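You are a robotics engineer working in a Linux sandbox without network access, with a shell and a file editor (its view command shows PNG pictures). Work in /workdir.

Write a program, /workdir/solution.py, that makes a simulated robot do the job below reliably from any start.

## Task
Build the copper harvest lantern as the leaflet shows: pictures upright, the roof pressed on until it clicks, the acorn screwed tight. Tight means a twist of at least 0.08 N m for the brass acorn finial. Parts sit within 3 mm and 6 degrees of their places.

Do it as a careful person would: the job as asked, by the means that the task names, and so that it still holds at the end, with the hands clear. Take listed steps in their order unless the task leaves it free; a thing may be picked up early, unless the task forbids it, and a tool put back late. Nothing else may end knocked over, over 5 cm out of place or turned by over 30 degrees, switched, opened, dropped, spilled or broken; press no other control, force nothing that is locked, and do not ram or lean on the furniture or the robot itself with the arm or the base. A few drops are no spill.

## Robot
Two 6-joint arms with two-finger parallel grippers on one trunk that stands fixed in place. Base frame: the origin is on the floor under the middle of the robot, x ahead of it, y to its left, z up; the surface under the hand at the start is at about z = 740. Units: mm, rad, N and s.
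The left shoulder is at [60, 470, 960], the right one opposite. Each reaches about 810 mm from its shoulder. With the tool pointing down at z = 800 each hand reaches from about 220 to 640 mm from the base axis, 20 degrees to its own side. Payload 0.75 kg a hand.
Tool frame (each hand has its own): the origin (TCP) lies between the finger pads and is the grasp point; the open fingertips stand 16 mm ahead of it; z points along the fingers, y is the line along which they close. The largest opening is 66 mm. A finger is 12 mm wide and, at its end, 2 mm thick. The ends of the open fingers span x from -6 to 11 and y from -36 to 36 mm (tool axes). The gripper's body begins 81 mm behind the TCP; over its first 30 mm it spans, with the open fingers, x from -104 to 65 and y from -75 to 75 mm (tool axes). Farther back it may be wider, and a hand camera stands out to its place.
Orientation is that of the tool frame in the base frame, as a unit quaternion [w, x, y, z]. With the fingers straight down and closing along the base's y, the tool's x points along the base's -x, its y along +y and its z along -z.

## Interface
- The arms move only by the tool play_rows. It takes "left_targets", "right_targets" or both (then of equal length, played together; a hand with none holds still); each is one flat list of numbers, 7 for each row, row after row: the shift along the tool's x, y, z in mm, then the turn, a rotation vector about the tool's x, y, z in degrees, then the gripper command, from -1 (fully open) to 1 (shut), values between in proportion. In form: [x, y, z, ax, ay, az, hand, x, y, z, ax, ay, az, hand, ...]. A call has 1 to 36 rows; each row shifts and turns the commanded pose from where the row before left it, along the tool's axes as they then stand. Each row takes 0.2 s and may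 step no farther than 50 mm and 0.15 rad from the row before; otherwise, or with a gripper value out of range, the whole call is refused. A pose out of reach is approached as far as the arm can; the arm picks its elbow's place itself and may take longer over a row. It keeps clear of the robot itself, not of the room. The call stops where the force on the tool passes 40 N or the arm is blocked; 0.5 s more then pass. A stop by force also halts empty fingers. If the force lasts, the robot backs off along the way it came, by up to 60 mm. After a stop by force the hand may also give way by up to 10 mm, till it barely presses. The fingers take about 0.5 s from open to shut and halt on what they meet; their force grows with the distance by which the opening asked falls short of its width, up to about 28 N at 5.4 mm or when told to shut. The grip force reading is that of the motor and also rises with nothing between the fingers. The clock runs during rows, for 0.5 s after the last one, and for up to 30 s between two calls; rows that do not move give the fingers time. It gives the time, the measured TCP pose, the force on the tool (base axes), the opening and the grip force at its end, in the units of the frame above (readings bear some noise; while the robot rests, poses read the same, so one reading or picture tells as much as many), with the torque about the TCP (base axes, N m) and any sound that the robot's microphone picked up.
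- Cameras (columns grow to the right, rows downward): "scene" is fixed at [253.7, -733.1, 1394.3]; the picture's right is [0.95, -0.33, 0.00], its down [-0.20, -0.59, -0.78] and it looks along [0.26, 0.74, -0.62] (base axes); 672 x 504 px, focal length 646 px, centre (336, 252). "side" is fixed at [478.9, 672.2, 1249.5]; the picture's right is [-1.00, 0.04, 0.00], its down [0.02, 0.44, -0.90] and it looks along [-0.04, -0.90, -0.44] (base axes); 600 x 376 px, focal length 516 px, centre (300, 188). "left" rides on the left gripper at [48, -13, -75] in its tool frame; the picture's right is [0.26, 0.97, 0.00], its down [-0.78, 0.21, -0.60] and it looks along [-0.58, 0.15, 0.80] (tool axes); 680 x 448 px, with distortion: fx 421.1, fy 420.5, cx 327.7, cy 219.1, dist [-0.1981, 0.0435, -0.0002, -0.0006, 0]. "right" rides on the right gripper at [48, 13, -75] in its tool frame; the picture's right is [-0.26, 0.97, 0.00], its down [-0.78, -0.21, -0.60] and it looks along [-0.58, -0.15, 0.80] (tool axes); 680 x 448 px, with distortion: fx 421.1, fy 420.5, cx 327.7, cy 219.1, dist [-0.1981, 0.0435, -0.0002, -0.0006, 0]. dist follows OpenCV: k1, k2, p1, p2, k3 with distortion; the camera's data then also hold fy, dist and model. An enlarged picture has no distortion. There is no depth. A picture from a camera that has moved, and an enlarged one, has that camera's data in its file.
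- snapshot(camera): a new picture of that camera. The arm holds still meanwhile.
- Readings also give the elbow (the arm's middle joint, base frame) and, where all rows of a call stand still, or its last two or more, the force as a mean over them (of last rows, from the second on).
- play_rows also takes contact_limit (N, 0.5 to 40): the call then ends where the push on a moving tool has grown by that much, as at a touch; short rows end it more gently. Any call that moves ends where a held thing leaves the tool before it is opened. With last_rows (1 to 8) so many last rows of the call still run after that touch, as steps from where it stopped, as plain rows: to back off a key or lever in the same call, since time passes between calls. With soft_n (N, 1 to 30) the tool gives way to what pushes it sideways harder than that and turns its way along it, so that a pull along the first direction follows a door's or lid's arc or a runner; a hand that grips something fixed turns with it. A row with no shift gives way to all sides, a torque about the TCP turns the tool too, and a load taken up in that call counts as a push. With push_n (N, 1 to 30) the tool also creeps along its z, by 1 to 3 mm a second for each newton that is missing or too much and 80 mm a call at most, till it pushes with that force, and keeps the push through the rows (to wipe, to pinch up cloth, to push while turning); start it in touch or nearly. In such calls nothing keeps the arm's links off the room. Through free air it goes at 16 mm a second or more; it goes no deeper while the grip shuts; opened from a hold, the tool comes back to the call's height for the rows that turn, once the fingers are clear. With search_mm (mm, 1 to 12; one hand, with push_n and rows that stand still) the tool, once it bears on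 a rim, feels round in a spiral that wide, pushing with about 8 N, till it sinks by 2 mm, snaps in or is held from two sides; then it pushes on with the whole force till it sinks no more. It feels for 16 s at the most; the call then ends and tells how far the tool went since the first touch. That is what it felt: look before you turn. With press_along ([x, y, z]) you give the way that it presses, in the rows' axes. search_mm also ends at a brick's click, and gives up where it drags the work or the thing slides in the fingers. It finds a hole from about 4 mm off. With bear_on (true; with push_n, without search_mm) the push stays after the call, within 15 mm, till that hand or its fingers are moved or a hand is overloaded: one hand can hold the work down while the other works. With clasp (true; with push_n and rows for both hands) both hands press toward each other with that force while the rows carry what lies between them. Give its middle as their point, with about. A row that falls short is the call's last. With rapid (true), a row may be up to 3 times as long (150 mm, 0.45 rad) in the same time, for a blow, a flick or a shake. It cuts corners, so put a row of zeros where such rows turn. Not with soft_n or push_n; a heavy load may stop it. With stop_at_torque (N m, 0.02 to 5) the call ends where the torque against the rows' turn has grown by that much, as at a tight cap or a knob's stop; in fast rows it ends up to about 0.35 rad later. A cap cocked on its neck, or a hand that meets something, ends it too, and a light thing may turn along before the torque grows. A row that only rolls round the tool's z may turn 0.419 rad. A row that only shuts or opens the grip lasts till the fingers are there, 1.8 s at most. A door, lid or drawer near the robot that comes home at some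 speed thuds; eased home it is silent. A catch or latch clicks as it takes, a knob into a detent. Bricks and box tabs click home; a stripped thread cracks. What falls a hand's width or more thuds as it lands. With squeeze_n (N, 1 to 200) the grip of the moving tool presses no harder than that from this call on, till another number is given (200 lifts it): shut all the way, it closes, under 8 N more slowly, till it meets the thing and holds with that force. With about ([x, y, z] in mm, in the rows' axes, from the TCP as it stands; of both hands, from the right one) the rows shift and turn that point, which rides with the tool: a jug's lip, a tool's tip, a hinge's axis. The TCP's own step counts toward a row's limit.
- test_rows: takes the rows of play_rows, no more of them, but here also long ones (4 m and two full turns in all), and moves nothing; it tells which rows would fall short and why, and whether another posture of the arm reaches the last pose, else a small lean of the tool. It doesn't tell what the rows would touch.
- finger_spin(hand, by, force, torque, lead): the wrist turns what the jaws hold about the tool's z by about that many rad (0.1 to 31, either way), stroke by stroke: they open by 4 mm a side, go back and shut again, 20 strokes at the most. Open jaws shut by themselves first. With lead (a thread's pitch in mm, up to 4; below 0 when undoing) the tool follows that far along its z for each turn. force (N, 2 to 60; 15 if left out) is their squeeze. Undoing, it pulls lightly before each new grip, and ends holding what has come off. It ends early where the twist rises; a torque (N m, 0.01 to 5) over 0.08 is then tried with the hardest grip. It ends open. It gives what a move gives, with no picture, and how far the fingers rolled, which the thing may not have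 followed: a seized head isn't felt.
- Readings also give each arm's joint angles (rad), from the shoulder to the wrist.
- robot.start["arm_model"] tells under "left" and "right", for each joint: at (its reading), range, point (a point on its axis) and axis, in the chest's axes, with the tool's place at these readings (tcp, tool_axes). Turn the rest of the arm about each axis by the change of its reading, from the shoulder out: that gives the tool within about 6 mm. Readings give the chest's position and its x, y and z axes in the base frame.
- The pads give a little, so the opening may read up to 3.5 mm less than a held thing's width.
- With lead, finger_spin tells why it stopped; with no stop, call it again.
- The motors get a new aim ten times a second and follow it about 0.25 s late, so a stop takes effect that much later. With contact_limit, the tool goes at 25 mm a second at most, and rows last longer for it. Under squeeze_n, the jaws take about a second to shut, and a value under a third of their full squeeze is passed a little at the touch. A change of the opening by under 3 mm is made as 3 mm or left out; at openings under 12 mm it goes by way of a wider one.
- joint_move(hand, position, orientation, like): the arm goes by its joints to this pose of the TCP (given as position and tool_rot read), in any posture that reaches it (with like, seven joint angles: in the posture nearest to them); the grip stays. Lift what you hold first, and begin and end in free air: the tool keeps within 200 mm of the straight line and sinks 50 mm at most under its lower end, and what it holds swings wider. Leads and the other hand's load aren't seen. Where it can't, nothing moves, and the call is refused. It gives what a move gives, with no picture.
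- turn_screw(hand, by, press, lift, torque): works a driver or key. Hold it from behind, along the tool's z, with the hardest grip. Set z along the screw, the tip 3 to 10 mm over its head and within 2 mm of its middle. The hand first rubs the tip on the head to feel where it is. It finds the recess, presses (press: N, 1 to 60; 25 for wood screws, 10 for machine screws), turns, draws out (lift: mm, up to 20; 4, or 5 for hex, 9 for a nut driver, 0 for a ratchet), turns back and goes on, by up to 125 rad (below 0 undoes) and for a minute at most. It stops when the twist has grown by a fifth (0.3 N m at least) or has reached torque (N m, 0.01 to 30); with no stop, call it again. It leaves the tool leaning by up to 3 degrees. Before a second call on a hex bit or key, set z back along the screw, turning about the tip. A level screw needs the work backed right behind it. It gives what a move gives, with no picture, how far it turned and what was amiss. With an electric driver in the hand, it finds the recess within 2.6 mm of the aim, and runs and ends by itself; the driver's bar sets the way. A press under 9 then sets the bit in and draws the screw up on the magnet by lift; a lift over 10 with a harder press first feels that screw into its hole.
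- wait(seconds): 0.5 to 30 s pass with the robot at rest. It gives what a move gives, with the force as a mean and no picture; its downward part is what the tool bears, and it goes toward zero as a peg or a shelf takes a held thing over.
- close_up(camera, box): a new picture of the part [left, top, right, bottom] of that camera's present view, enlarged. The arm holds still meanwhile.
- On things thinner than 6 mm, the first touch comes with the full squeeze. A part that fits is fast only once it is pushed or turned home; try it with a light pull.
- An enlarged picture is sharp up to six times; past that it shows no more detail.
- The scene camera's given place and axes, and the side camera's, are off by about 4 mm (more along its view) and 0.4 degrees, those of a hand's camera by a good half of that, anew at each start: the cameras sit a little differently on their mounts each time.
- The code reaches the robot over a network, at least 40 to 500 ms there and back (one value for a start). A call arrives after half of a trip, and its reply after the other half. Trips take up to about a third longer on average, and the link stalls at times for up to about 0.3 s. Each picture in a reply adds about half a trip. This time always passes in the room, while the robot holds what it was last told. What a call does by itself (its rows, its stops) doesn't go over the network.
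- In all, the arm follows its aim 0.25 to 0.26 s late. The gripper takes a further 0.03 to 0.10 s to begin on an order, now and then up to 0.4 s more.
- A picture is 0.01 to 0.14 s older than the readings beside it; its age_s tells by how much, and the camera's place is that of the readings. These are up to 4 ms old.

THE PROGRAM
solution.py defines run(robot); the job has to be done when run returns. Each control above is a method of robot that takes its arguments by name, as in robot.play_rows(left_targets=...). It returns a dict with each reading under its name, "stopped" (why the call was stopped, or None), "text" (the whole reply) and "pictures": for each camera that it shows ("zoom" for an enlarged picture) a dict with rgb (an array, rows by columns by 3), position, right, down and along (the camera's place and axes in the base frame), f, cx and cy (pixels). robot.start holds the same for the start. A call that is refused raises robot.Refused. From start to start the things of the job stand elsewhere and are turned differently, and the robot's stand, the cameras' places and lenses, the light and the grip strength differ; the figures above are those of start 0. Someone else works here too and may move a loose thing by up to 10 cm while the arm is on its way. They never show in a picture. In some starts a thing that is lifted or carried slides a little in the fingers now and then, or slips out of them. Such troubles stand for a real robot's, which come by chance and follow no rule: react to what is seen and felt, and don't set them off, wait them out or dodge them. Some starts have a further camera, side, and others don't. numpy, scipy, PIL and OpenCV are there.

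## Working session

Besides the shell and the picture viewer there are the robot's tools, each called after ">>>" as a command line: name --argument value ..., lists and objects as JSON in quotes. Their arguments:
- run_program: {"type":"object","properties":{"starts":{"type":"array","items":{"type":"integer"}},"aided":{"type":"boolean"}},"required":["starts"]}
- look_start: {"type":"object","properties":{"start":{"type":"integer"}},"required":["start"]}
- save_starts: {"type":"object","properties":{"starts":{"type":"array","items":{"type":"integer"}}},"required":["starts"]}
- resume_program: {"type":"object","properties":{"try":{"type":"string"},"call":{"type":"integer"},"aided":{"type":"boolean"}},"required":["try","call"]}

Start 0 reads:
time_s: 0.0
left_position: [343.6, 80.3, 966.4]
left_tool_rot: [-0.007, 0.002, 1.0, 0.01]
left_contact_force: [-0.1, -0.7, 0.4]
left_torque: [0.01, 0.06, -0.02]
left_gripper_width: 65.9
left_grip_force: 0.0
left_joint angles: [0.942, 0.469, 0.0, 1.216, 0.0, 1.48, 0.937]
left_elbow: [171.0, 317.0, 1201.3]
right_position: [347.8, -232.2, 1066.1]
right_tool_rot: [-0.007, -0.001, 1.0, -0.007]
right_contact_force: [0.3, -1.0, 0.9]
right_torque: [0.0, 0.01, 0.01]
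right_gripper_width: 65.9
right_grip_force: 0.1
right_joint angles: [0.691, 0.061, 0.0, 1.477, 0.0, 1.625, 0.688]
right_elbow: [120.0, -420.9, 1255.9]
chest position: [-0.1, 0.1, 959.9]
chest axes: [[1.0, 0.0, 0.0], [0.0, 1.0, 0.0], [0.0, 0.0, 1.0]]
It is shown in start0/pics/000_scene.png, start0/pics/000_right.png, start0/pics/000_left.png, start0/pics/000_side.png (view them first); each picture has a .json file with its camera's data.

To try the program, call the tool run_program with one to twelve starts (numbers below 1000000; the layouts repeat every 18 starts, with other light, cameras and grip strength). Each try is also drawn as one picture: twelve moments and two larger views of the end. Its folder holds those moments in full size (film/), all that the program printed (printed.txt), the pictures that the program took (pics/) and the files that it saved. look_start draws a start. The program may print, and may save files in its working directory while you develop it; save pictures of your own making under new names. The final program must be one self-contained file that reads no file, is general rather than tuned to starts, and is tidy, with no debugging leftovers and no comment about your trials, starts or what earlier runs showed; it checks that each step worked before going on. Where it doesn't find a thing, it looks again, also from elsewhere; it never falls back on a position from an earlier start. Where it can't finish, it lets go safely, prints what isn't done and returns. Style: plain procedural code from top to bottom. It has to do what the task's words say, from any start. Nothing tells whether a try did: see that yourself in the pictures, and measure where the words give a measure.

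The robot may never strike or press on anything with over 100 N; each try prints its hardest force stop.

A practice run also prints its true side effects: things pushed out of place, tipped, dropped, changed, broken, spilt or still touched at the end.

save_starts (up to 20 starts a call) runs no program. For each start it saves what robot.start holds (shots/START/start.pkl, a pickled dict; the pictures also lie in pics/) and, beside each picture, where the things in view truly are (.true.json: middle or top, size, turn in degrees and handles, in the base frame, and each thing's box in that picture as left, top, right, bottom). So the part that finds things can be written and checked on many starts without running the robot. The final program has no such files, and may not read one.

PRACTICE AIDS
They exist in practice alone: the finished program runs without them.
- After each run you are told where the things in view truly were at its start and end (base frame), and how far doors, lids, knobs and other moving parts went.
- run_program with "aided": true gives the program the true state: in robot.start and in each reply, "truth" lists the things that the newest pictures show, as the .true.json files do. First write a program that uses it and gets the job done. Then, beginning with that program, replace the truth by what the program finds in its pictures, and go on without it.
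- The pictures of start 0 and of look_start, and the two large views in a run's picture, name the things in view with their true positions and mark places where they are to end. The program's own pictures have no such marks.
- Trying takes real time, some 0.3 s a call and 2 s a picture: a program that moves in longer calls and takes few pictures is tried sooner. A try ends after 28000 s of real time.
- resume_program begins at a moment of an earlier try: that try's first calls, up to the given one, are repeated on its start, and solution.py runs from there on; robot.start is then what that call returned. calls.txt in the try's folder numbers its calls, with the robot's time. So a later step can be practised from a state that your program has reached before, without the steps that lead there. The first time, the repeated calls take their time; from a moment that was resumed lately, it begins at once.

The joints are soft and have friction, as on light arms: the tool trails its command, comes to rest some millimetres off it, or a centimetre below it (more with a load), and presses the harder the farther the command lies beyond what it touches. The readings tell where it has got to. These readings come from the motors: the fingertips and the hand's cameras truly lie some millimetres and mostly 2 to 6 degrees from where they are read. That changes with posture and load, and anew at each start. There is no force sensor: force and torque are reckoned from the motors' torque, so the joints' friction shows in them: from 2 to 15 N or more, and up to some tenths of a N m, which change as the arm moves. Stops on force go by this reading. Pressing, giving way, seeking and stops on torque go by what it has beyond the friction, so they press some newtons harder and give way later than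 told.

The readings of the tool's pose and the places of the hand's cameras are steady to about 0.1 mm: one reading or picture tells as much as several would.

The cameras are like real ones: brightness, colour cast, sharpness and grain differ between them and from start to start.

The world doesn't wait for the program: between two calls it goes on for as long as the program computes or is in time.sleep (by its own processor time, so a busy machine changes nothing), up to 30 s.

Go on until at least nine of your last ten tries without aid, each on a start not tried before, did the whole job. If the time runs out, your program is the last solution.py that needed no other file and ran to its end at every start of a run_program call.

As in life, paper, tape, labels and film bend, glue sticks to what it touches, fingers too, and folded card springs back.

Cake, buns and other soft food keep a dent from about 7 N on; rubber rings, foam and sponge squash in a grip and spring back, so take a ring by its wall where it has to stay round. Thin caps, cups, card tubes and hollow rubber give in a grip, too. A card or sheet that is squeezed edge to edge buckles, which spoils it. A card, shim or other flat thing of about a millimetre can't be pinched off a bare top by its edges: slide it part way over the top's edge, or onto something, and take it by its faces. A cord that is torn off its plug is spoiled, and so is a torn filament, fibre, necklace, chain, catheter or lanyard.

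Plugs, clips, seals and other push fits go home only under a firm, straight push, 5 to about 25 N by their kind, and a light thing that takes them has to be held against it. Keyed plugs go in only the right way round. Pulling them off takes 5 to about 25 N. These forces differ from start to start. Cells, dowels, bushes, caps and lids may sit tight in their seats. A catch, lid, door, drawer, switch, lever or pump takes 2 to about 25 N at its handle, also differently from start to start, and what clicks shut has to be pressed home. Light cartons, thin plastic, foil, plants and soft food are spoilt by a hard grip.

```bash
cd /workdir; ls -laR . | head -50; nproc; free -g; python3 -c "import cv2, numpy, scipy; print(cv2.__version__, numpy.__version__, scipy.__version__)"; python3 --version
```

```text
.:
total 16
drwxr-xr-x  4 agent agent 4096 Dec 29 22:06 .
drwxr-xr-x 22 root  root  4096 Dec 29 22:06 ..
drwxr-xr-x  2 agent agent 4096 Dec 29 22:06 pics
drwxr-xr-x  3 agent agent 4096 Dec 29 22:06 start0

./pics:
total 8
drwxr-xr-x 2 agent agent 4096 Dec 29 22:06 .
drwxr-xr-x 4 agent agent 4096 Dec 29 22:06 ..

./start0:
total 12
drwxr-xr-x 3 agent agent 4096 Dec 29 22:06 .
drwxr-xr-x 4 agent agent 4096 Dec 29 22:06 ..
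drwxr-xr-x 2 agent agent 4096 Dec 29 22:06 pics

./start0/pics:
total 1524
drwxr-xr-x 2 agent agent   4096 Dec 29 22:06 .
drwxr-xr-x 3 agent agent   4096 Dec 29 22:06 ..
-rw-r--r-- 1 agent agent    273 Jan  1  1970 000_left.json
-rw-r--r-- 1 agent agent 356738 Jan  1  1970 000_left.png
-rw-r--r-- 1 agent agent    279 Jan  1  1970 000_right.json
-rw-r--r-- 1 agent agent 400474 Jan  1  1970 000_right.png
-rw-r--r-- 1 agent agent    197 Jan  1  1970 000_scene.json
-rw-r--r-- 1 agent agent 448308 Jan  1  1970 000_scene.png
-rw-r--r-- 1 agent agent    196 Jan  1  1970 000_side.json
-rw-r--r-- 1 agent agent 320816 Jan  1  1970 000_side.png
2
               total        used        free      shared  buff/cache   available
Mem:               3           0           3           0           0           3
Swap:              0           0           0
4.12.0 2.3.5 1.16.1
Python 3.13.15
```

View /workdir/start0/pics/000_scene.png

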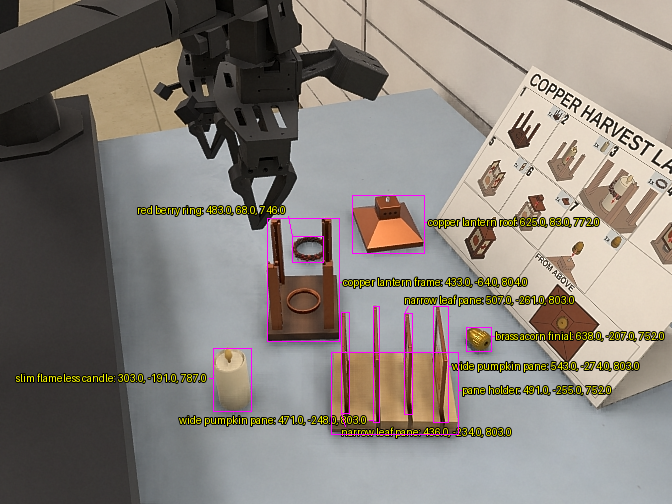

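View /workdir/start0/pics/000_right.png

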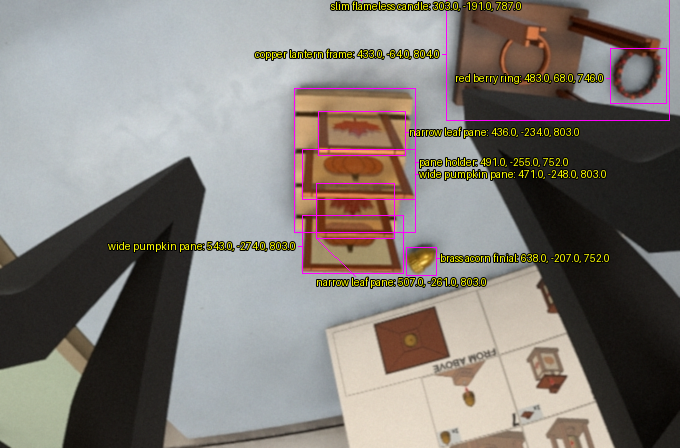

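View /workdir/start0/pics/000_left.png

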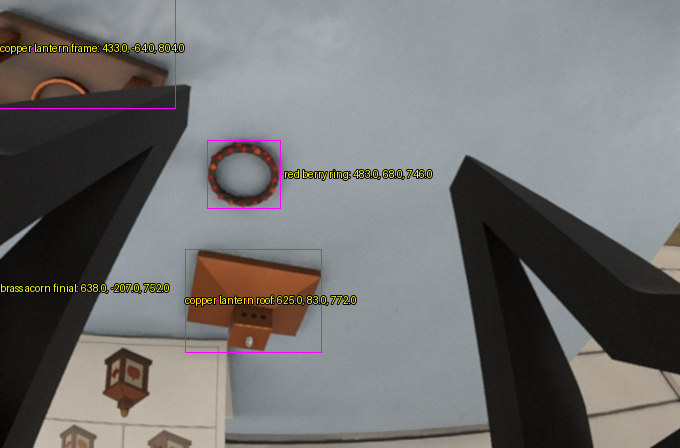

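View /workdir/start0/pics/000_side.png

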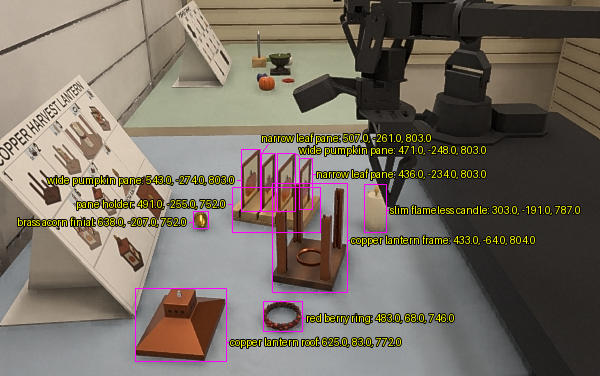

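>>> save_starts --starts '[0,1,2,3,4,5,6,7,8,9,10,11,12,13,14,15,16,17]'

```text
shots/0: start.pkl, pics/000_scene.true.json, pics/000_right.true.json, pics/000_left.true.json, pics/000_side.true.json
shots/1: start.pkl, pics/000_scene.true.json, pics/000_right.true.json, pics/000_left.true.json, pics/000_side.true.json
shots/2: start.pkl, pics/000_scene.true.json, pics/000_right.true.json, pics/000_left.true.json, pics/000_side.true.json
shots/3: start.pkl, pics/000_scene.true.json, pics/000_right.true.json, pics/000_left.true.json, pics/000_side.true.json
shots/4: start.pkl, pics/000_scene.true.json, pics/000_right.true.json, pics/000_left.true.json, pics/000_side.true.json
shots/5: start.pkl, pics/000_scene.true.json, pics/000_right.true.json, pics/000_left.true.json, pics/000_side.true.json
shots/6: start.pkl, pics/000_scene.true.json, pics/000_right.true.json, pics/000_left.true.json, pics/000_side.true.json
shots/7: start.pkl, pics/000_scene.true.json, pics/000_right.true.json, pics/000_left.true.json, pics/000_side.true.json
shots/8: start.pkl, pics/000_scene.true.json, pics/000_right.true.json, pics/000_left.true.json, pics/000_side.true.json
shots/9: start.pkl, pics/000_scene.true.json, pics/000_right.true.json, pics/000_left.true.json, pics/000_side.true.json
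shots/10: start.pkl, pics/000_scene.true.json, pics/000_right.true.json, pics/000_left.true.json, pics/000_side.true.json
shots/11: start.pkl, pics/000_scene.true.json, pics/000_right.true.json, pics/000_left.true.json, pics/000_side.true.json
shots/12: start.pkl, pics/000_scene.true.json, pics/000_right.true.json, pics/000_left.true.json, pics/000_side.true.json
shots/13: start.pkl, pics/000_scene.true.json, pics/000_right.true.json, pics/000_left.true.json, pics/000_side.true.json
shots/14: start.pkl, pics/000_scene.true.json, pics/000_right.true.json, pics/000_left.true.json, pics/000_side.true.json
shots/15: start.pkl, pics/000_scene.true.json, pics/000_right.true.json, pics/000_left.true.json, pics/000_side.true.json
shots/16: start.pkl, pics/000_scene.true.json, pics/000_right.true.json, pics/000_left.true.json, pics/000_side.true.json
shots/17: start.pkl, pics/000_scene.true.json, pics/000_right.true.json, pics/000_left.true.json, pics/000_side.true.json
```

```bash
cd /workdir; cat start0/pics/*.json; ls -R shots | head -60; ls pics | head; pip list 2>/dev/null; which gcc g++ cc
```

```text
{"position": [297.8, 66.3, 1041.9], "right": [-0.253, 0.9672, 0.0224], "down": [0.785, 0.1917, 0.5891], "along": [0.5655, 0.1666, -0.8077], "f": 421.1, "cx": 327.7, "cy": 219.1, "fy": 420.5, "dist": [-0.1981, 0.0435, -0.0002, -0.0006, 0], "model": "radial", "age_s": 0.022}{"position": [302.1, -218.2, 1142.8], "right": [0.2526, 0.9674, -0.0172], "down": [0.7856, -0.1947, 0.5873], "along": [0.5648, -0.1619, -0.8092], "f": 421.1, "cx": 327.7, "cy": 219.1, "fy": 420.5, "dist": [-0.1981, 0.0435, -0.0002, -0.0006, 0], "model": "radial", "age_s": 0.035}{"position": [253.7, -733.1, 1394.3], "right": [0.9455, -0.3258, 0.0], "down": [-0.2022, -0.5868, -0.7841], "along": [0.2554, 0.7413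, -0.6207], "f": 645.7, "cx": 336.0, "cy": 252.0, "age_s": 0.032}{"position": [478.9, 672.2, 1249.5], "right": [-0.9991, 0.0422, 0.0], "down": [0.0184, 0.4368, -0.8994], "along": [-0.0379, -0.8986, -0.4372], "f": 516.5, "cx": 300.0, "cy": 188.0, "age_s": 0.036}shots:
0
1
10
11
12
13
14
15
16
17
2
3
4
5
6
7
8
9

shots/0:
pics
start.pkl

shots/0/pics:
000_left.json
000_left.png
000_left.true.json
000_right.json
000_right.png
000_right.true.json
000_scene.json
000_scene.png
000_scene.true.json
000_side.json
000_side.png
000_side.true.json

shots/1:
pics
start.pkl

shots/1/pics:
000_left.json
000_left.png
000_left.true.json
000_right.json
000_right.png
000_right.true.json
000_scene.json
000_scene.png
000_scene.true.json
000_side.json
000_side.png
000_side.true.json

shots/10:
pics
start.pkl
which: no gcc in (/usr/local/sbin:/usr/local/bin:/usr/sbin:/usr/bin:/sbin:/bin)
which: no g++ in (/usr/local/sbin:/usr/local/bin:/usr/sbin:/usr/bin:/sbin:/bin)
which: no cc in (/usr/local/sbin:/usr/local/bin:/usr/sbin:/usr/bin:/sbin:/bin)
```

```bash
cd /workdir; python3 -c "
import pickle, json, numpy as np
s=pickle.load(open('shots/0/start.pkl','rb'))
def show(d,ind=0):
    for k,v in d.items():
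        if isinstance(v,dict):
            print(' '*ind+k+':'); show(v,ind+2)
        elif isinstance(v,np.ndarray): print(' '*ind+k, v.shape, v.dtype)
        else: print(' '*ind+k, v)
show(s)
"; cat shots/0/pics/000_scene.true.json
```

```text
stopped None
text time_s: 0.0
left_position: [343.6, 80.3, 966.4]
left_tool_rot: [-0.007, 0.002, 1.0, 0.01]
left_contact_force: [-0.1, -0.7, 0.4]
left_torque: [0.01, 0.06, -0.02]
left_gripper_width: 65.9
left_grip_force: 0.0
left_joint angles: [0.942, 0.469, 0.0, 1.216, 0.0, 1.48, 0.937]
left_elbow: [171.0, 317.0, 1201.3]
right_position: [347.8, -232.2, 1066.1]
right_tool_rot: [-0.007, -0.001, 1.0, -0.007]
right_contact_force: [0.3, -1.0, 0.9]
right_torque: [0.0, 0.01, 0.01]
right_gripper_width: 65.9
right_grip_force: 0.1
right_joint angles: [0.691, 0.061, 0.0, 1.477, 0.0, 1.625, 0.688]
right_elbow: [120.0, -420.9, 1255.9]
chest position: [-0.1, 0.1, 959.9]
chest axes: [[1.0, 0.0, 0.0], [0.0, 1.0, 0.0], [0.0, 0.0, 1.0]]
time_s 0.0
left_position [343.6, 80.3, 966.4]
left_tool_rot [-0.007, 0.002, 1.0, 0.01]
left_contact_force [-0.1, -0.7, 0.4]
left_torque [0.01, 0.06, -0.02]
left_gripper_width 65.9
left_grip_force 0.0
left_joint angles [0.942, 0.469, 0.0, 1.216, 0.0, 1.48, 0.937]
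left_elbow [171.0, 317.0, 1201.3]
right_position [347.8, -232.2, 1066.1]
right_tool_rot [-0.007, -0.001, 1.0, -0.007]
right_contact_force [0.3, -1.0, 0.9]
right_torque [0.0, 0.01, 0.01]
right_gripper_width 65.9
right_grip_force 0.1
right_joint angles [0.691, 0.061, 0.0, 1.477, 0.0, 1.625, 0.688]
right_elbow [120.0, -420.9, 1255.9]
chest position [-0.1, 0.1, 959.9]
chest axes [[1.0, 0.0, 0.0], [0.0, 1.0, 0.0], [0.0, 0.0, 1.0]]
pictures:
  scene:
    position (3,) float64
    right (3,) float64
    down (3,) float64
    along (3,) float64
    f 645.7
    cx 336.0
    cy 252.0
    age_s 0.032
    rgb (504, 672, 3) uint8
  right:
    position (3,) float64
    right (3,) float64
    down (3,) float64
    along (3,) float64
    f 421.1
    cx 327.7
    cy 219.1
    fy 420.5
    dist (5,) float64
    model radial
    age_s 0.035
    rgb (448, 680, 3) uint8
  left:
    position (3,) float64
    right (3,) float64
    down (3,) float64
    along (3,) float64
    f 421.1
    cx 327.7
    cy 219.1
    fy 420.5
    dist (5,) float64
    model radial
    age_s 0.022
    rgb (448, 680, 3) uint8
  side:
    position (3,) float64
    right (3,) float64
    down (3,) float64
    along (3,) float64
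    f 516.5
    cx 300.0
    cy 188.0
    age_s 0.036
    rgb (376, 600, 3) uint8
arm_model:
  left:
    at [0.94178, 0.46967, 0.0, 1.21684, 0.00035, 1.47952, 0.93724]
    range [[-3.05433, 3.05433], [-1.81514, 1.22173], [0.0, 0.0], [0.03491, 3.10669], [-3.05433, 3.05433], [-1.8326, 2.19911], [-3.05433, 3.05433]]
    point [[60.0, 470.0, -48.0], [60.0, 470.0, 0.0], [60.0, 470.0, 0.0], [171.1, 317.3, 240.6], [288.0, 156.6, 217.5], [346.5, 76.3, 205.9], [344.9, 78.4, 101.2]]
    axis [[0.0, 0.0, -1.0], [0.8086, 0.5884, 0.0], [0.0, 0.0, 0.0], [0.8086, 0.5884, 0.0], [-0.5844, 0.8032, 0.1155], [0.8086, 0.5884, -0.0004], [0.0147, -0.0196, 0.9997]]
    slides [False, False, False, False, False, False, False]
    tcp [343.6, 80.2, 6.2]
    tool_axes [[-0.9999, 0.0035, 0.014], [0.0038, 0.9998, 0.0195], [-0.0139, 0.0196, -0.9997]]
  right:
    at [0.69132, 0.06021, 0.0, 1.47725, -0.00052, 1.62473, 0.68801]
    range [[-3.05433, 3.05433], [-1.81514, 1.22173], [0.0, 0.0], [0.03491, 3.10669], [-3.05433, 3.05433], [-1.8326, 2.19911], [-3.05433, 3.05433]]
    point [[60.0, -470.0, -48.1], [60.0, -470.0, 0.0], [60.0, -470.0, 0.0], [119.7, -420.6, 295.9], [273.7, -293.1, 302.5], [350.7, -229.4, 305.9], [349.1, -230.8, 201.2]]
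    axis [[0.0, 0.0, 1.0], [-0.6376, 0.7704, 0.0], [0.0, 0.0, 0.0], [-0.6376, 0.7704, 0.0], [0.77, 0.6372, 0.0334], [-0.6376, 0.7704, -0.0005], [-0.0155, -0.0135, -0.9998]]
    slides [False, False, False, False, False, False, False]
    tcp [347.7, -232.1, 106.2]
    tool_axes [[-0.9999, -0.0025, 0.0148], [-0.0026, 0.9999, -0.0135], [-0.0147, -0.0135, -0.9998]]
{"time_s": 0.0, "things": [{"name": "copper lantern frame", "centre": [433.0, -64.0, 804.0], "size": [124.0, 100.0, 128.0], "yaw": -108.0, "tilt": 0, "foot_top_z": [740.0, 868.0], "box": [267, 218, 339, 341]}, {"name": "slim flameless candle", "centre": [303.0, -191.0, 787.0], "size": [40.0, 40.0, 94.0], "yaw": 74.0, "tilt": 0, "foot_top_z": [740.0, 834.0], "box": [213, 348, 251, 411]}, {"name": "red berry ring", "centre": [483.0, 68.0, 746.0], "size": [58.0, 58.0, 12.0], "yaw": 41.0, "tilt": 0, "foot_top_z": [740.0, 752.0], "box": [292, 236, 323, 262]}, {"name": "wide pumpkin pane", "centre": [543.0, -274.0, 803.0], "size": [89.0, 4.0, 110.0], "yaw": -110.0, "tilt": 2, "foot_top_z": [748.0, 858.0], "box": [433, 306, 448, 422]}, {"name": "wide pumpkin pane", "centre": [471.0, -248.0, 803.0], "size": [89.0, 4.0, 110.0], "yaw": -110.0, "tilt": 2, "foot_top_z": [748.0, 858.0], "box": [373, 306, 379, 422]}, {"name": "narrow leaf pane", "centre": [507.0, -261.0, 803.0], "size": [65.0, 4.0, 110.0], "yaw": -110.0, "tilt": 2, "foot_top_z": [748.0, 858.0], "box": [404, 313, 412, 414]}, {"name": "narrow leaf pane", "centre": [436.0, -234.0, 803.0], "size": [65.0, 4.0, 110.0], "yaw": -110.0, "tilt": 2, "foot_top_z": [748.0, 858.0], "box": [341, 312, 349, 413]}, {"name": "copper lantern roof", "centre": [625.0, 83.0, 772.0], "size": [119.0, 95.0, 65.0], "yaw": -98.0, "tilt": 0, "foot_top_z": [740.0, 805.0], "box": [352, 195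, 424, 253]}, {"name": "brass acorn finial", "centre": [638.0, -207.0, 752.0], "size": [27.0, 27.0, 36.0], "yaw": 47.0, "tilt": 97, "foot_top_z": [734.0, 770.0], "box": [466, 327, 491, 351]}, {"name": "pane holder", "centre": [491.0, -255.0, 752.0], "size": [110.0, 150.0, 24.0], "yaw": -110.0, "tilt": 0, "foot_top_z": [740.0, 764.0], "box": [331, 352, 458, 434]}]}
```

```bash
cd /workdir; python3 -c "
import cv2, numpy as np
for g in range(3):
    ims=[cv2.imread(f'shots/{i}/pics/000_scene.png') for i in range(g*6,g*6+6)]
    print([i.shape for i in ims])
    ims=[cv2.resize(i,(672,504)) for i in ims]
    cv2.imwrite(f'/tmp/m{g}.png', np.vstack([np.hstack(ims[:3]),np.hstack(ims[3:])]))
"
```

```text
[(504, 672, 3), (504, 672, 3), (504, 672, 3), (504, 672, 3), (504, 672, 3), (504, 672, 3)]
[(504, 672, 3), (504, 672, 3), (504, 672, 3), (504, 672, 3), (504, 672, 3), (504, 672, 3)]
[(504, 672, 3), (504, 672, 3), (504, 672, 3), (504, 672, 3), (504, 672, 3), (504, 672, 3)]
```

View /tmp/m0.png

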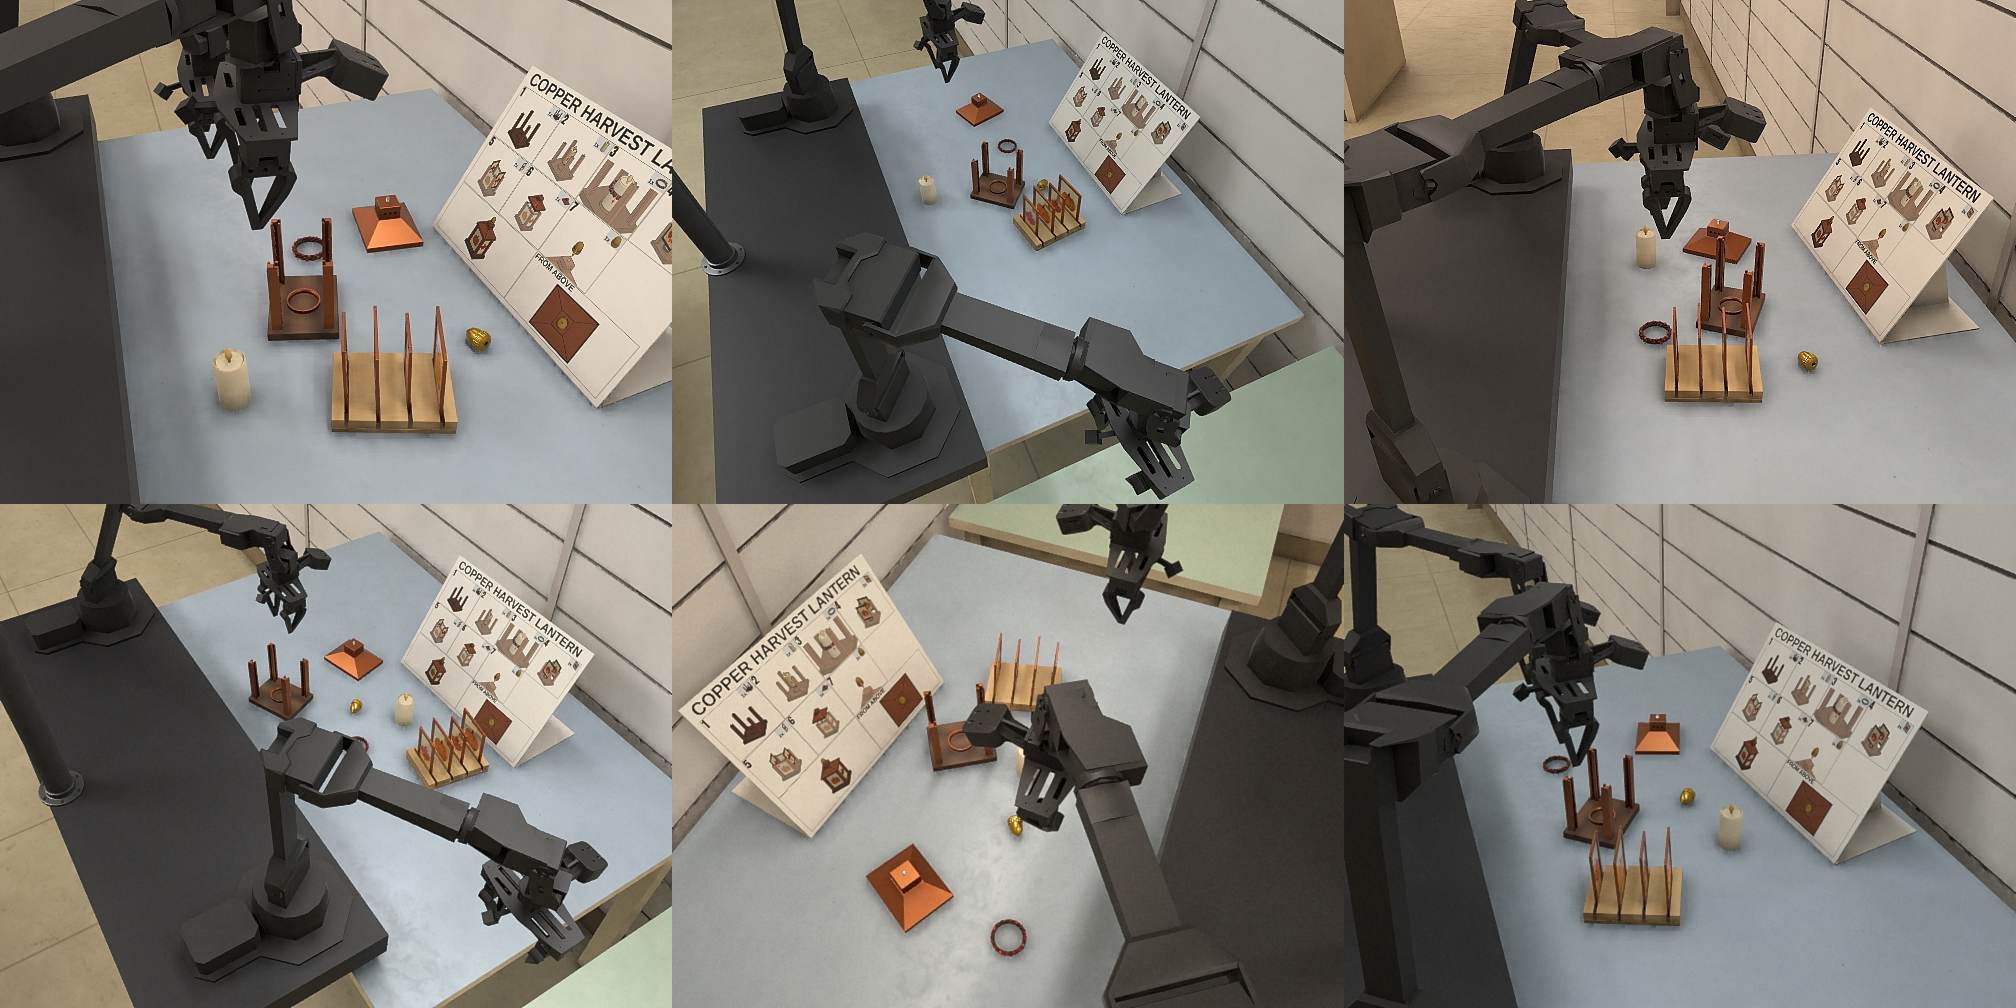

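View /tmp/m1.png

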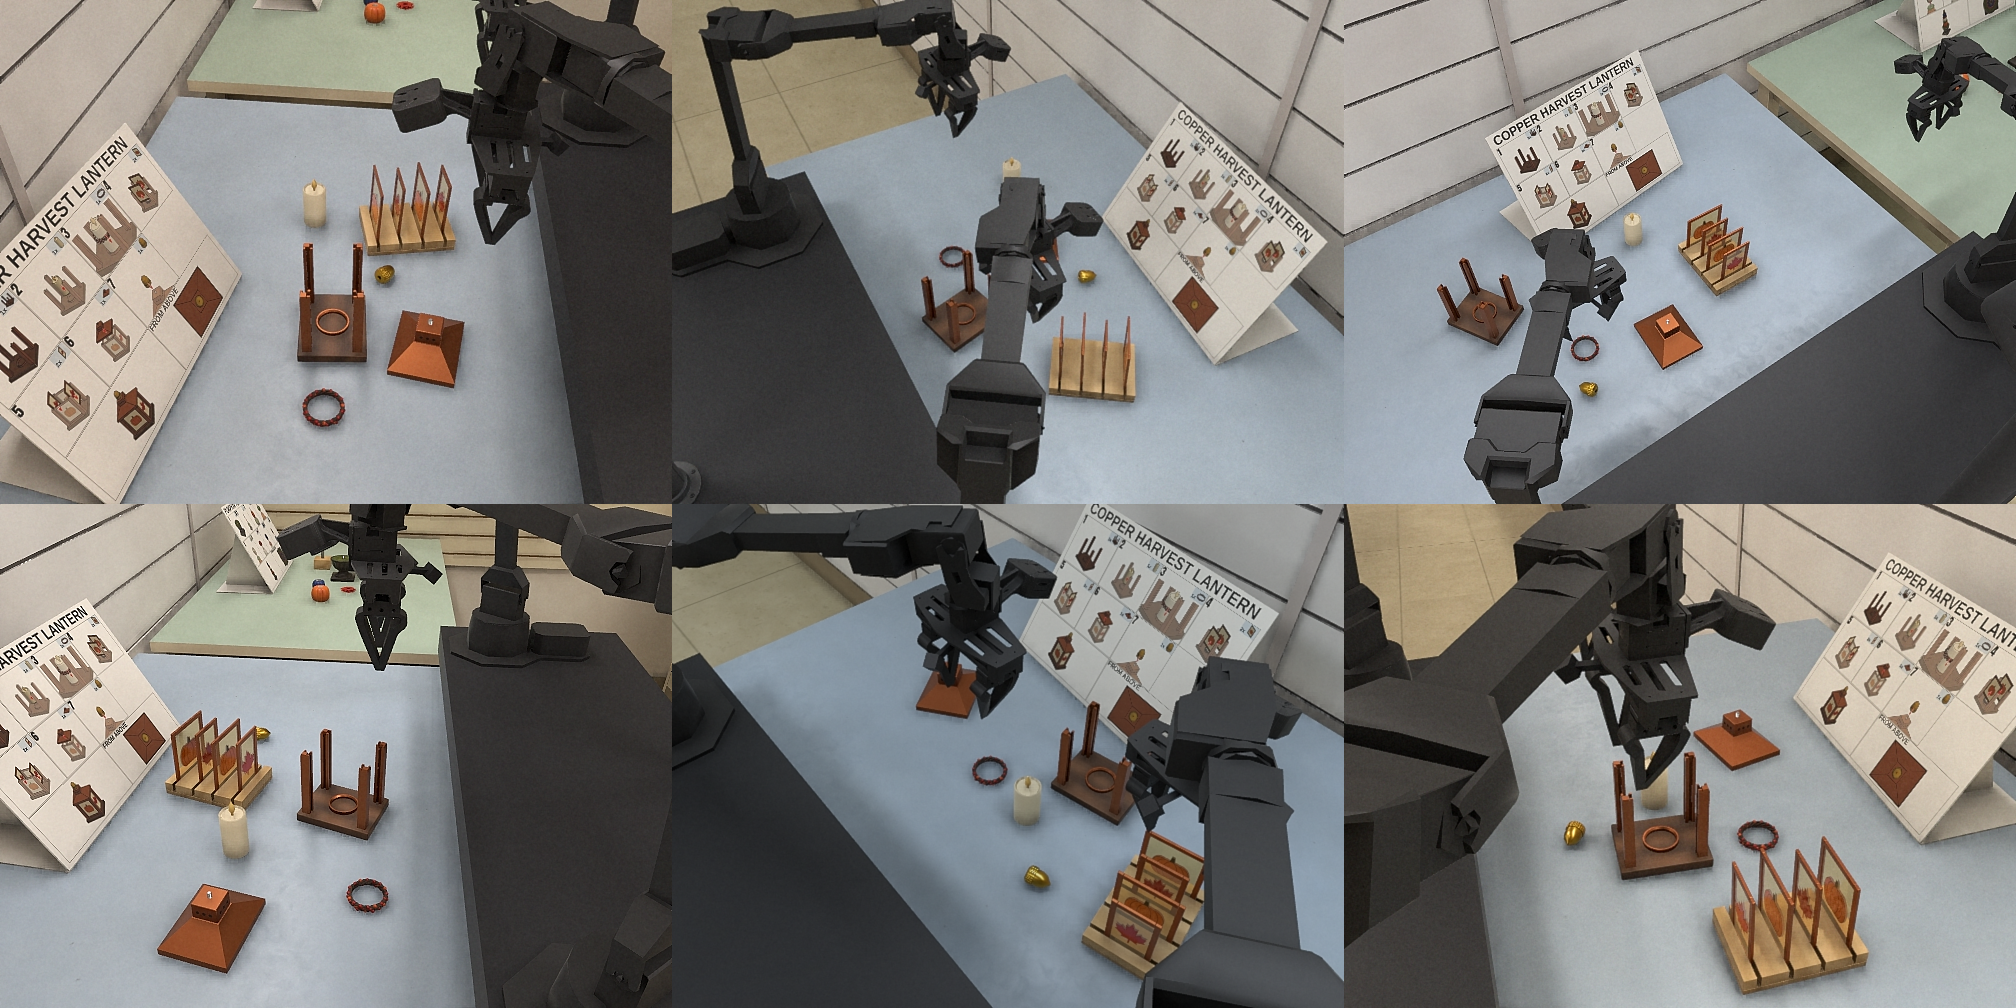

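View /tmp/m2.png

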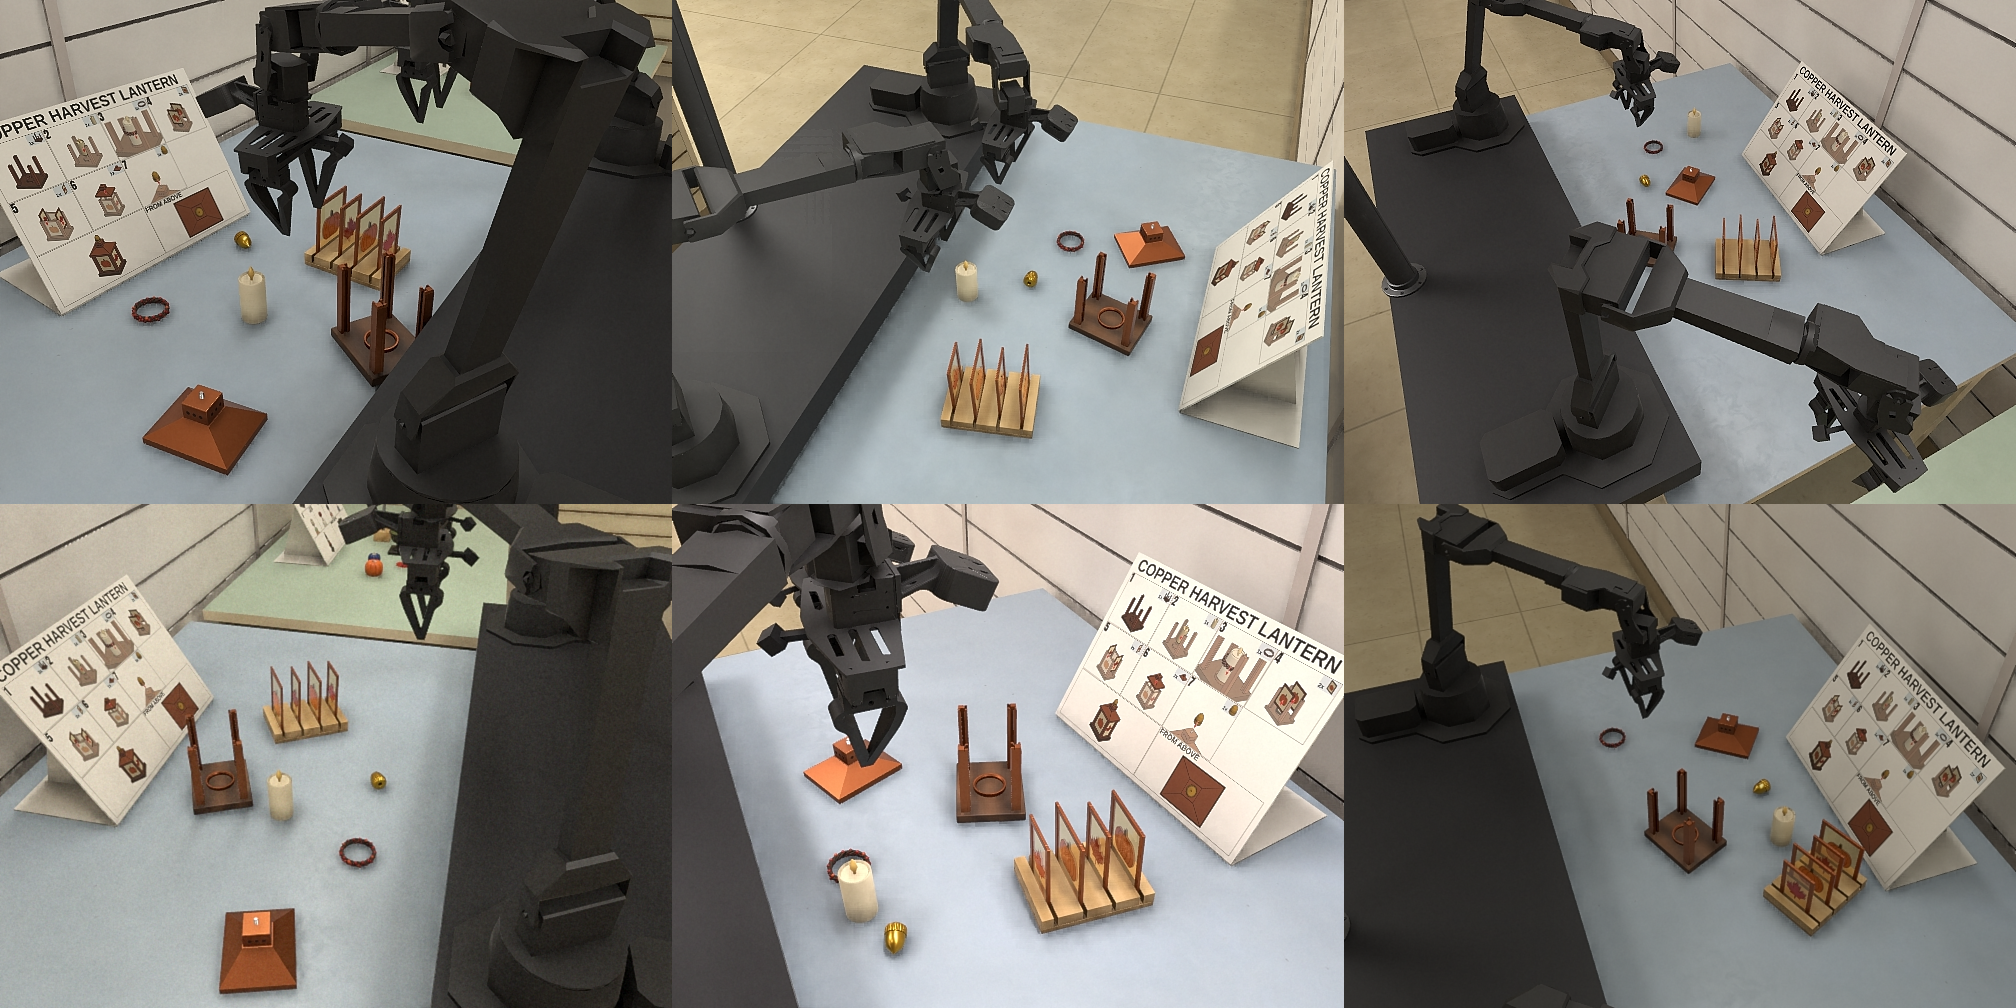

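```bash
cd /workdir; python3 -c "
import pickle, json, numpy as np
for i in range(18):
    s=pickle.load(open(f'shots/{i}/start.pkl','rb'))
    t={}
    for c in s['pictures']:
        for th in json.load(open(f'shots/{i}/pics/000_{c}.true.json'))['things']:
            t[(th['name'],tuple(th['centre']))]=th
    print(i, s['left_position'], s['right_position'], s['chest position'], list(s['pictures']), s['pictures']['scene']['position'])
    print('   '+' | '.join(f\"{th['name'].split()[-2][:4]+th['name'].split()[-1][:4]} {[int(x) for x in th['centre']]} y{int(th['yaw'])} t{th['tilt']}\" for th in t.values()))
    print('   ', sorted(set((th['name'],tuple(th['size'])) for th in t.values())) if i<3 else '')
"
```

```text
0 [343.6, 80.3, 966.4] [347.8, -232.2, 1066.1] [-0.1, 0.1, 959.9] ['scene', 'right', 'left', 'side'] [ 253.7 -733.1 1394.3]
   lantfram [433, -64, 804] y-108 t0 | flamcand [303, -191, 787] y74 t0 | berrring [483, 68, 746] y41 t0 | pumppane [543, -274, 803] y-110 t2 | pumppane [471, -248, 803] y-110 t2 | leafpane [507, -261, 803] y-110 t2 | leafpane [436, -234, 803] y-110 t2 | lantroof [625, 83, 772] y-98 t0 | acorfini [638, -207, 752] y47 t97 | panehold [491, -255, 752] y-110 t0
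    [('brass acorn finial', (27.0, 27.0, 36.0)), ('copper lantern frame', (124.0, 100.0, 128.0)), ('copper lantern roof', (119.0, 95.0, 65.0)), ('narrow leaf pane', (65.0, 4.0, 110.0)), ('pane holder', (110.0, 150.0, 24.0)), ('red berry ring', (58.0, 58.0, 12.0)), ('slim flameless candle', (40.0, 40.0, 94.0)), ('wide pumpkin pane', (89.0, 4.0, 110.0))]
1 [385.6, 229.9, 1026.0] [333.5, -707.1, 1005.3] [0.1, -0.0, 959.9] ['scene', 'right', 'left', 'side'] [ 124.8 -809.  1667. ]
   lantfram [458, 52, 804] y-42 t0 | flamcand [276, 93, 787] y-42 t0 | berrring [551, 213, 746] y6 t0 | pumppane [588, -102, 803] y-81 t2 | pumppane [513, -113, 803] y-81 t2 | leafpane [550, -107, 803] y-81 t2 | leafpane [475, -119, 803] y-81 t2 | lantroof [536, 405, 772] y-162 t0 | acorfini [579, 22, 752] y39 t97
    [('brass acorn finial', (27.0, 27.0, 36.0)), ('copper lantern frame', (124.0, 100.0, 128.0)), ('copper lantern roof', (119.0, 95.0, 65.0)), ('narrow leaf pane', (65.0, 4.0, 110.0)), ('red berry ring', (58.0, 58.0, 12.0)), ('slim flameless candle', (40.0, 40.0, 94.0)), ('wide pumpkin pane', (89.0, 4.0, 110.0))]
2 [346.2, 65.1, 966.1] [341.7, -241.2, 1098.3] [-0.1, -0.2, 960.1] ['scene', 'right', 'left', 'side'] [ 278.2 -975.3 1494.4]
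   lantfram [476, 32, 804] y67 t0 | flamcand [333, 217, 787] y-83 t0 | berrring [333, -15, 746] y-74 t0 | pumppane [471, -141, 803] y-97 t2 | pumppane [396, -133, 803] y-97 t2 | leafpane [433, -137, 803] y-97 t2 | leafpane [358, -128, 803] y-97 t2 | lantroof [485, 267, 772] y151 t0 | acorfini [574, -119, 752] y55 t97 | panehold [417, -135, 752] y-97 t0
    [('brass acorn finial', (27.0, 27.0, 36.0)), ('copper lantern frame', (124.0, 100.0, 128.0)), ('copper lantern roof', (119.0, 95.0, 65.0)), ('narrow leaf pane', (65.0, 4.0, 110.0)), ('pane holder', (110.0, 150.0, 24.0)), ('red berry ring', (58.0, 58.0, 12.0)), ('slim flameless candle', (40.0, 40.0, 94.0)), ('wide pumpkin pane', (89.0, 4.0, 110.0))]
3 [346.3, 68.8, 996.1] [261.6, -769.6, 1040.0] [0.2, -0.1, 960.0] ['scene', 'right', 'left', 'side'] [ -178.6 -1012.7  1931.8]
   lantfram [329, 78, 804] y114 t0 | flamcand [545, -132, 787] y30 t0 | berrring [403, -146, 746] y-143 t0 | pumppane [606, -299, 803] y-99 t2 | pumppane [531, -288, 803] y-99 t2 | leafpane [568, -293, 803] y-99 t2 | leafpane [493, -282, 803] y-99 t2 | lantroof [556, 107, 772] y-75 t0 | acorfini [464, -45, 752] y-86 t97
    
4 [343.2, 80.8, 1004.0] [344.9, -235.4, 1090.0] [-0.1, 0.0, 960.0] ['scene', 'right', 'left', 'side'] [ 261.8  430.1 1633.4]
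   lantfram [586, -120, 804] y34 t0 | flamcand [446, -115, 787] y-41 t0 | berrring [356, 189, 746] y-36 t0 | pumppane [579, -284, 803] y-74 t2 | pumppane [506, -304, 803] y-74 t2 | leafpane [542, -294, 803] y-74 t2 | leafpane [469, -315, 803] y-74 t2 | lantroof [541, 175, 772] y152 t0 | acorfini [418, 7, 752] y-177 t97 | panehold [526, -299, 752] y-74 t0
    
5 [332.5, 119.7, 1009.0] [317.1, -156.9, 1056.5] [0.1, -0.2, 959.9] ['scene', 'right', 'left', 'side'] [ 154.2 -947.6 1554.5]
   lantfram [407, 41, 804] y-132 t0 | flamcand [601, -100, 787] y83 t0 | berrring [374, 259, 746] y-169 t0 | pumppane [448, -189, 803] y-115 t2 | pumppane [379, -157, 803] y-115 t2 | leafpane [413, -173, 803] y-115 t2 | leafpane [344, -141, 803] y-115 t2 | lantroof [608, 277, 772] y67 t0 | acorfini [576, 42, 752] y-139 t97 | panehold [398, -166, 752] y-115 t0
    
6 [321.8, 147.2, 1058.5] [313.6, -163.3, 1084.7] [-0.1, 0.0, 960.0] ['scene', 'right', 'left', 'side'] [ 416.7  708.1 1497.9]
   lantfram [501, 47, 804] y-84 t0 | flamcand [566, -207, 787] y51 t0 | berrring [495, 190, 746] y-21 t0 | pumppane [457, -183, 803] y-77 t2 | pumppane [383, -200, 803] y-77 t2 | leafpane [420, -192, 803] y-77 t2 | leafpane [346, -209, 803] y-77 t2 | lantroof [360, 67, 772] y82 t0 | acorfini [430, -75, 752] y-124 t97 | panehold [403, -196, 752] y-77 t0
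    
7 [401.0, 313.9, 1080.0] [345.2, -67.9, 1029.2] [0.1, 0.2, 960.0] ['scene', 'right', 'left', 'side'] [  30.5 -607.9 1807.3]
   lantfram [331, 145, 804] y14 t0 | flamcand [593, 433, 787] y77 t0 | berrring [382, 301, 746] y-141 t0 | pumppane [531, -104, 803] y-124 t2 | pumppane [468, -61, 803] y-124 t2 | leafpane [499, -82, 803] y-124 t2 | leafpane [437, -39, 803] y-124 t2 | lantroof [554, 260, 772] y-117 t0 | acorfini [597, 118, 752] y-15 t97 | panehold [485, -73, 752] y-124 t0
    
8 [349.0, 229.8, 1007.8] [380.4, -635.9, 957.7] [0.1, -0.1, 960.0] ['scene', 'right', 'left', 'side'] [-228.3  459.1 1984. ]
   lantfram [641, 336, 804] y30 t0 | flamcand [640, -31, 787] y99 t0 | berrring [454, 206, 746] y-143 t0 | pumppane [533, -150, 803] y-92 t2 | pumppane [457, -148, 803] y-92 t2 | leafpane [495, -149, 803] y-92 t2 | leafpane [419, -147, 803] y-92 t2 | lantroof [382, 51, 772] y-4 t0 | acorfini [371, 248, 752] y92 t97
    
9 [308.2, 174.7, 1091.3] [321.2, -147.3, 1023.0] [0.0, 0.0, 960.1] ['scene', 'right', 'left', 'side'] [ 294.9  824.7 1356. ]
   lantfram [356, 41, 804] y162 t0 | flamcand [510, 150, 787] y163 t0 | berrring [305, 226, 746] y-93 t0 | pumppane [632, -29, 803] y-105 t2 | pumppane [559, -9, 803] y-105 t2 | leafpane [596, -19, 803] y-105 t2 | leafpane [522, 1, 803] y-105 t2 | lantroof [502, 301, 772] y78 t0 | acorfini [540, -179, 752] y-154 t97 | panehold [579, -15, 752] y-105 t0
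    
10 [347.6, 63.1, 1025.0] [386.7, -234.6, 1006.5] [0.1, -0.1, 960.0] ['scene', 'right', 'left', 'side'] [  18.8 -392.  1522.1]
   lantfram [550, -1, 804] y-77 t0 | flamcand [424, 32, 787] y144 t0 | berrring [435, 136, 746] y-27 t0 | pumppane [481, -189, 803] y-75 t2 | pumppane [407, -209, 803] y-75 t2 | leafpane [444, -199, 803] y-75 t2 | leafpane [371, -219, 803] y-75 t2 | lantroof [504, 331, 772] y-144 t0 | acorfini [358, -66, 752] y-127 t97 | panehold [428, -203, 752] y-75 t0
    
11 [356.5, 218.1, 1007.2] [337.7, -101.6, 1045.1] [0.1, -0.0, 960.1] ['scene', 'right', 'left', 'side'] [ 204.1 -578.6 1382.4]
   lantfram [417, 94, 804] y-7 t0 | flamcand [439, 196, 787] y-61 t0 | berrring [552, 71, 746] y139 t0 | pumppane [563, -113, 803] y-93 t2 | pumppane [487, -109, 803] y-93 t2 | leafpane [525, -111, 803] y-93 t2 | leafpane [449, -106, 803] y-93 t2 | lantroof [615, 299, 772] y-79 t0 | acorfini [306, 149, 752] y177 t97 | panehold [508, -110, 752] y-93 t0
    
12 [310.3, 326.1, 1009.6] [288.7, 2.5, 1041.5] [0.1, 0.0, 960.0] ['scene', 'right', 'left', 'side'] [ -55.   860.4 1346.4]
   lantfram [252, 204, 804] y-33 t0 | flamcand [456, 231, 787] y-135 t0 | berrring [601, 304, 746] y2 t0 | pumppane [448, 12, 803] y-93 t2 | pumppane [372, 15, 803] y-93 t2 | leafpane [410, 13, 803] y-93 t2 | leafpane [334, 17, 803] y-93 t2 | lantroof [369, 450, 772] y-173 t0 | acorfini [596, 72, 752] y97 t97 | panehold [393, 14, 752] y-93 t0
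    
13 [334.4, 112.5, 997.0] [321.1, -147.4, 1017.9] [0.1, -0.0, 960.0] ['scene', 'right', 'left', 'side'] [ 677.4 -811.9 1736.1]
   lantfram [563, 38, 804] y-13 t0 | flamcand [284, 20, 787] y-95 t0 | berrring [432, 227, 746] y146 t0 | pumppane [471, -188, 803] y-79 t2 | pumppane [397, -203, 803] y-79 t2 | leafpane [434, -195, 803] y-79 t2 | leafpane [359, -210, 803] y-79 t2 | lantroof [589, 267, 772] y-148 t0 | acorfini [390, 94, 752] y94 t97 | panehold [417, -198, 752] y-79 t0
    
14 [384.9, 162.0, 967.4] [317.7, -724.2, 1007.4] [-0.1, 0.1, 960.0] ['scene', 'right', 'left', 'side'] [  17.1 -844.5 1675. ]
   lantfram [313, -72, 804] y141 t0 | flamcand [633, 304, 787] y-134 t0 | berrring [492, 293, 746] y152 t0 | pumppane [558, -236, 803] y-119 t2 | pumppane [492, -200, 803] y-119 t2 | leafpane [525, -218, 803] y-119 t2 | leafpane [458, -181, 803] y-119 t2 | lantroof [514, 91, 772] y-142 t0 | acorfini [407, 154, 752] y-147 t97
    
15 [260.5, 128.2, 1086.0] [275.1, -86.5, 1079.2] [0.1, -0.1, 960.0] ['scene', 'right', 'left', 'side'] [ 190.7  898.  1417.1]
   lantfram [583, 141, 804] y-63 t0 | flamcand [460, 178, 787] y-43 t0 | berrring [315, 242, 746] y-48 t0 | pumppane [546, -70, 803] y-58 t2 | pumppane [482, -110, 803] y-58 t2 | leafpane [514, -90, 803] y-58 t2 | leafpane [450, -130, 803] y-58 t2 | lantroof [404, 444, 772] y108 t0 | acorfini [319, 63, 752] y-121 t97 | panehold [500, -99, 752] y-58 t0
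    
16 [335.4, 110.6, 1011.4] [293.5, -198.1, 1099.1] [0.0, -0.1, 959.9] ['scene', 'right', 'left', 'side'] [ 190.1 -662.3 1426.2]
   lantfram [518, 60, 804] y-113 t0 | flamcand [279, -70, 787] y122 t0 | berrring [284, 6, 746] y-7 t0 | pumppane [600, -169, 803] y-99 t2 | pumppane [525, -157, 803] y-99 t2 | leafpane [562, -163, 803] y-99 t2 | leafpane [487, -151, 803] y-99 t2 | lantroof [349, 205, 772] y-161 t0 | acorfini [299, -139, 752] y-115 t97 | panehold [546, -160, 752] y-99 t0
    
17 [374.3, 185.8, 997.6] [346.8, -690.1, 991.5] [-0.0, -0.0, 960.1] ['scene', 'right', 'left', 'side'] [ 127.2 -717.7 1771.4]
   lantfram [409, 48, 804] y-67 t0 | flamcand [581, -10, 787] y112 t0 | berrring [357, 366, 746] y-91 t0 | pumppane [636, -117, 803] y-67 t2 | pumppane [565, -146, 803] y-67 t2 | leafpane [600, -131, 803] y-67 t2 | leafpane [530, -160, 803] y-67 t2 | lantroof [593, 282, 772] y-39 t0 | acorfini [596, 115, 752] y-169 t97
    
```

```bash
cd /workdir; cat > solution.py <<'EOF'
import numpy as np
def run(robot):
    r = robot.close_up(camera="scene", box=[380, 40, 672, 370])
    print({k:(v if k!='rgb' else v.shape) for k,v in r['pictures']['zoom'].items()})
    print(r['text'])
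    r = robot.close_up(camera="scene", box=[440, 70, 580, 200])
    r = robot.close_up(camera="scene", box=[540, 100, 672, 240])
    r = robot.close_up(camera="scene", box=[265, 190, 375, 325])
    print({k:(v if k!='rgb' else v.shape) for k,v in r['pictures']['zoom'].items()})
    r = robot.close_up(camera="scene", box=[330, 275, 495, 440])
    r = robot.close_up(camera="scene", box=[140, 335, 260, 460])
    r = robot.close_up(camera="left", box=[0, 0, 680, 448])
    print({k:(v if k!='rgb' else v.shape) for k,v in r['pictures']['zoom'].items()})
    print(dir(robot))
EOF
```

```text
(no output)
```

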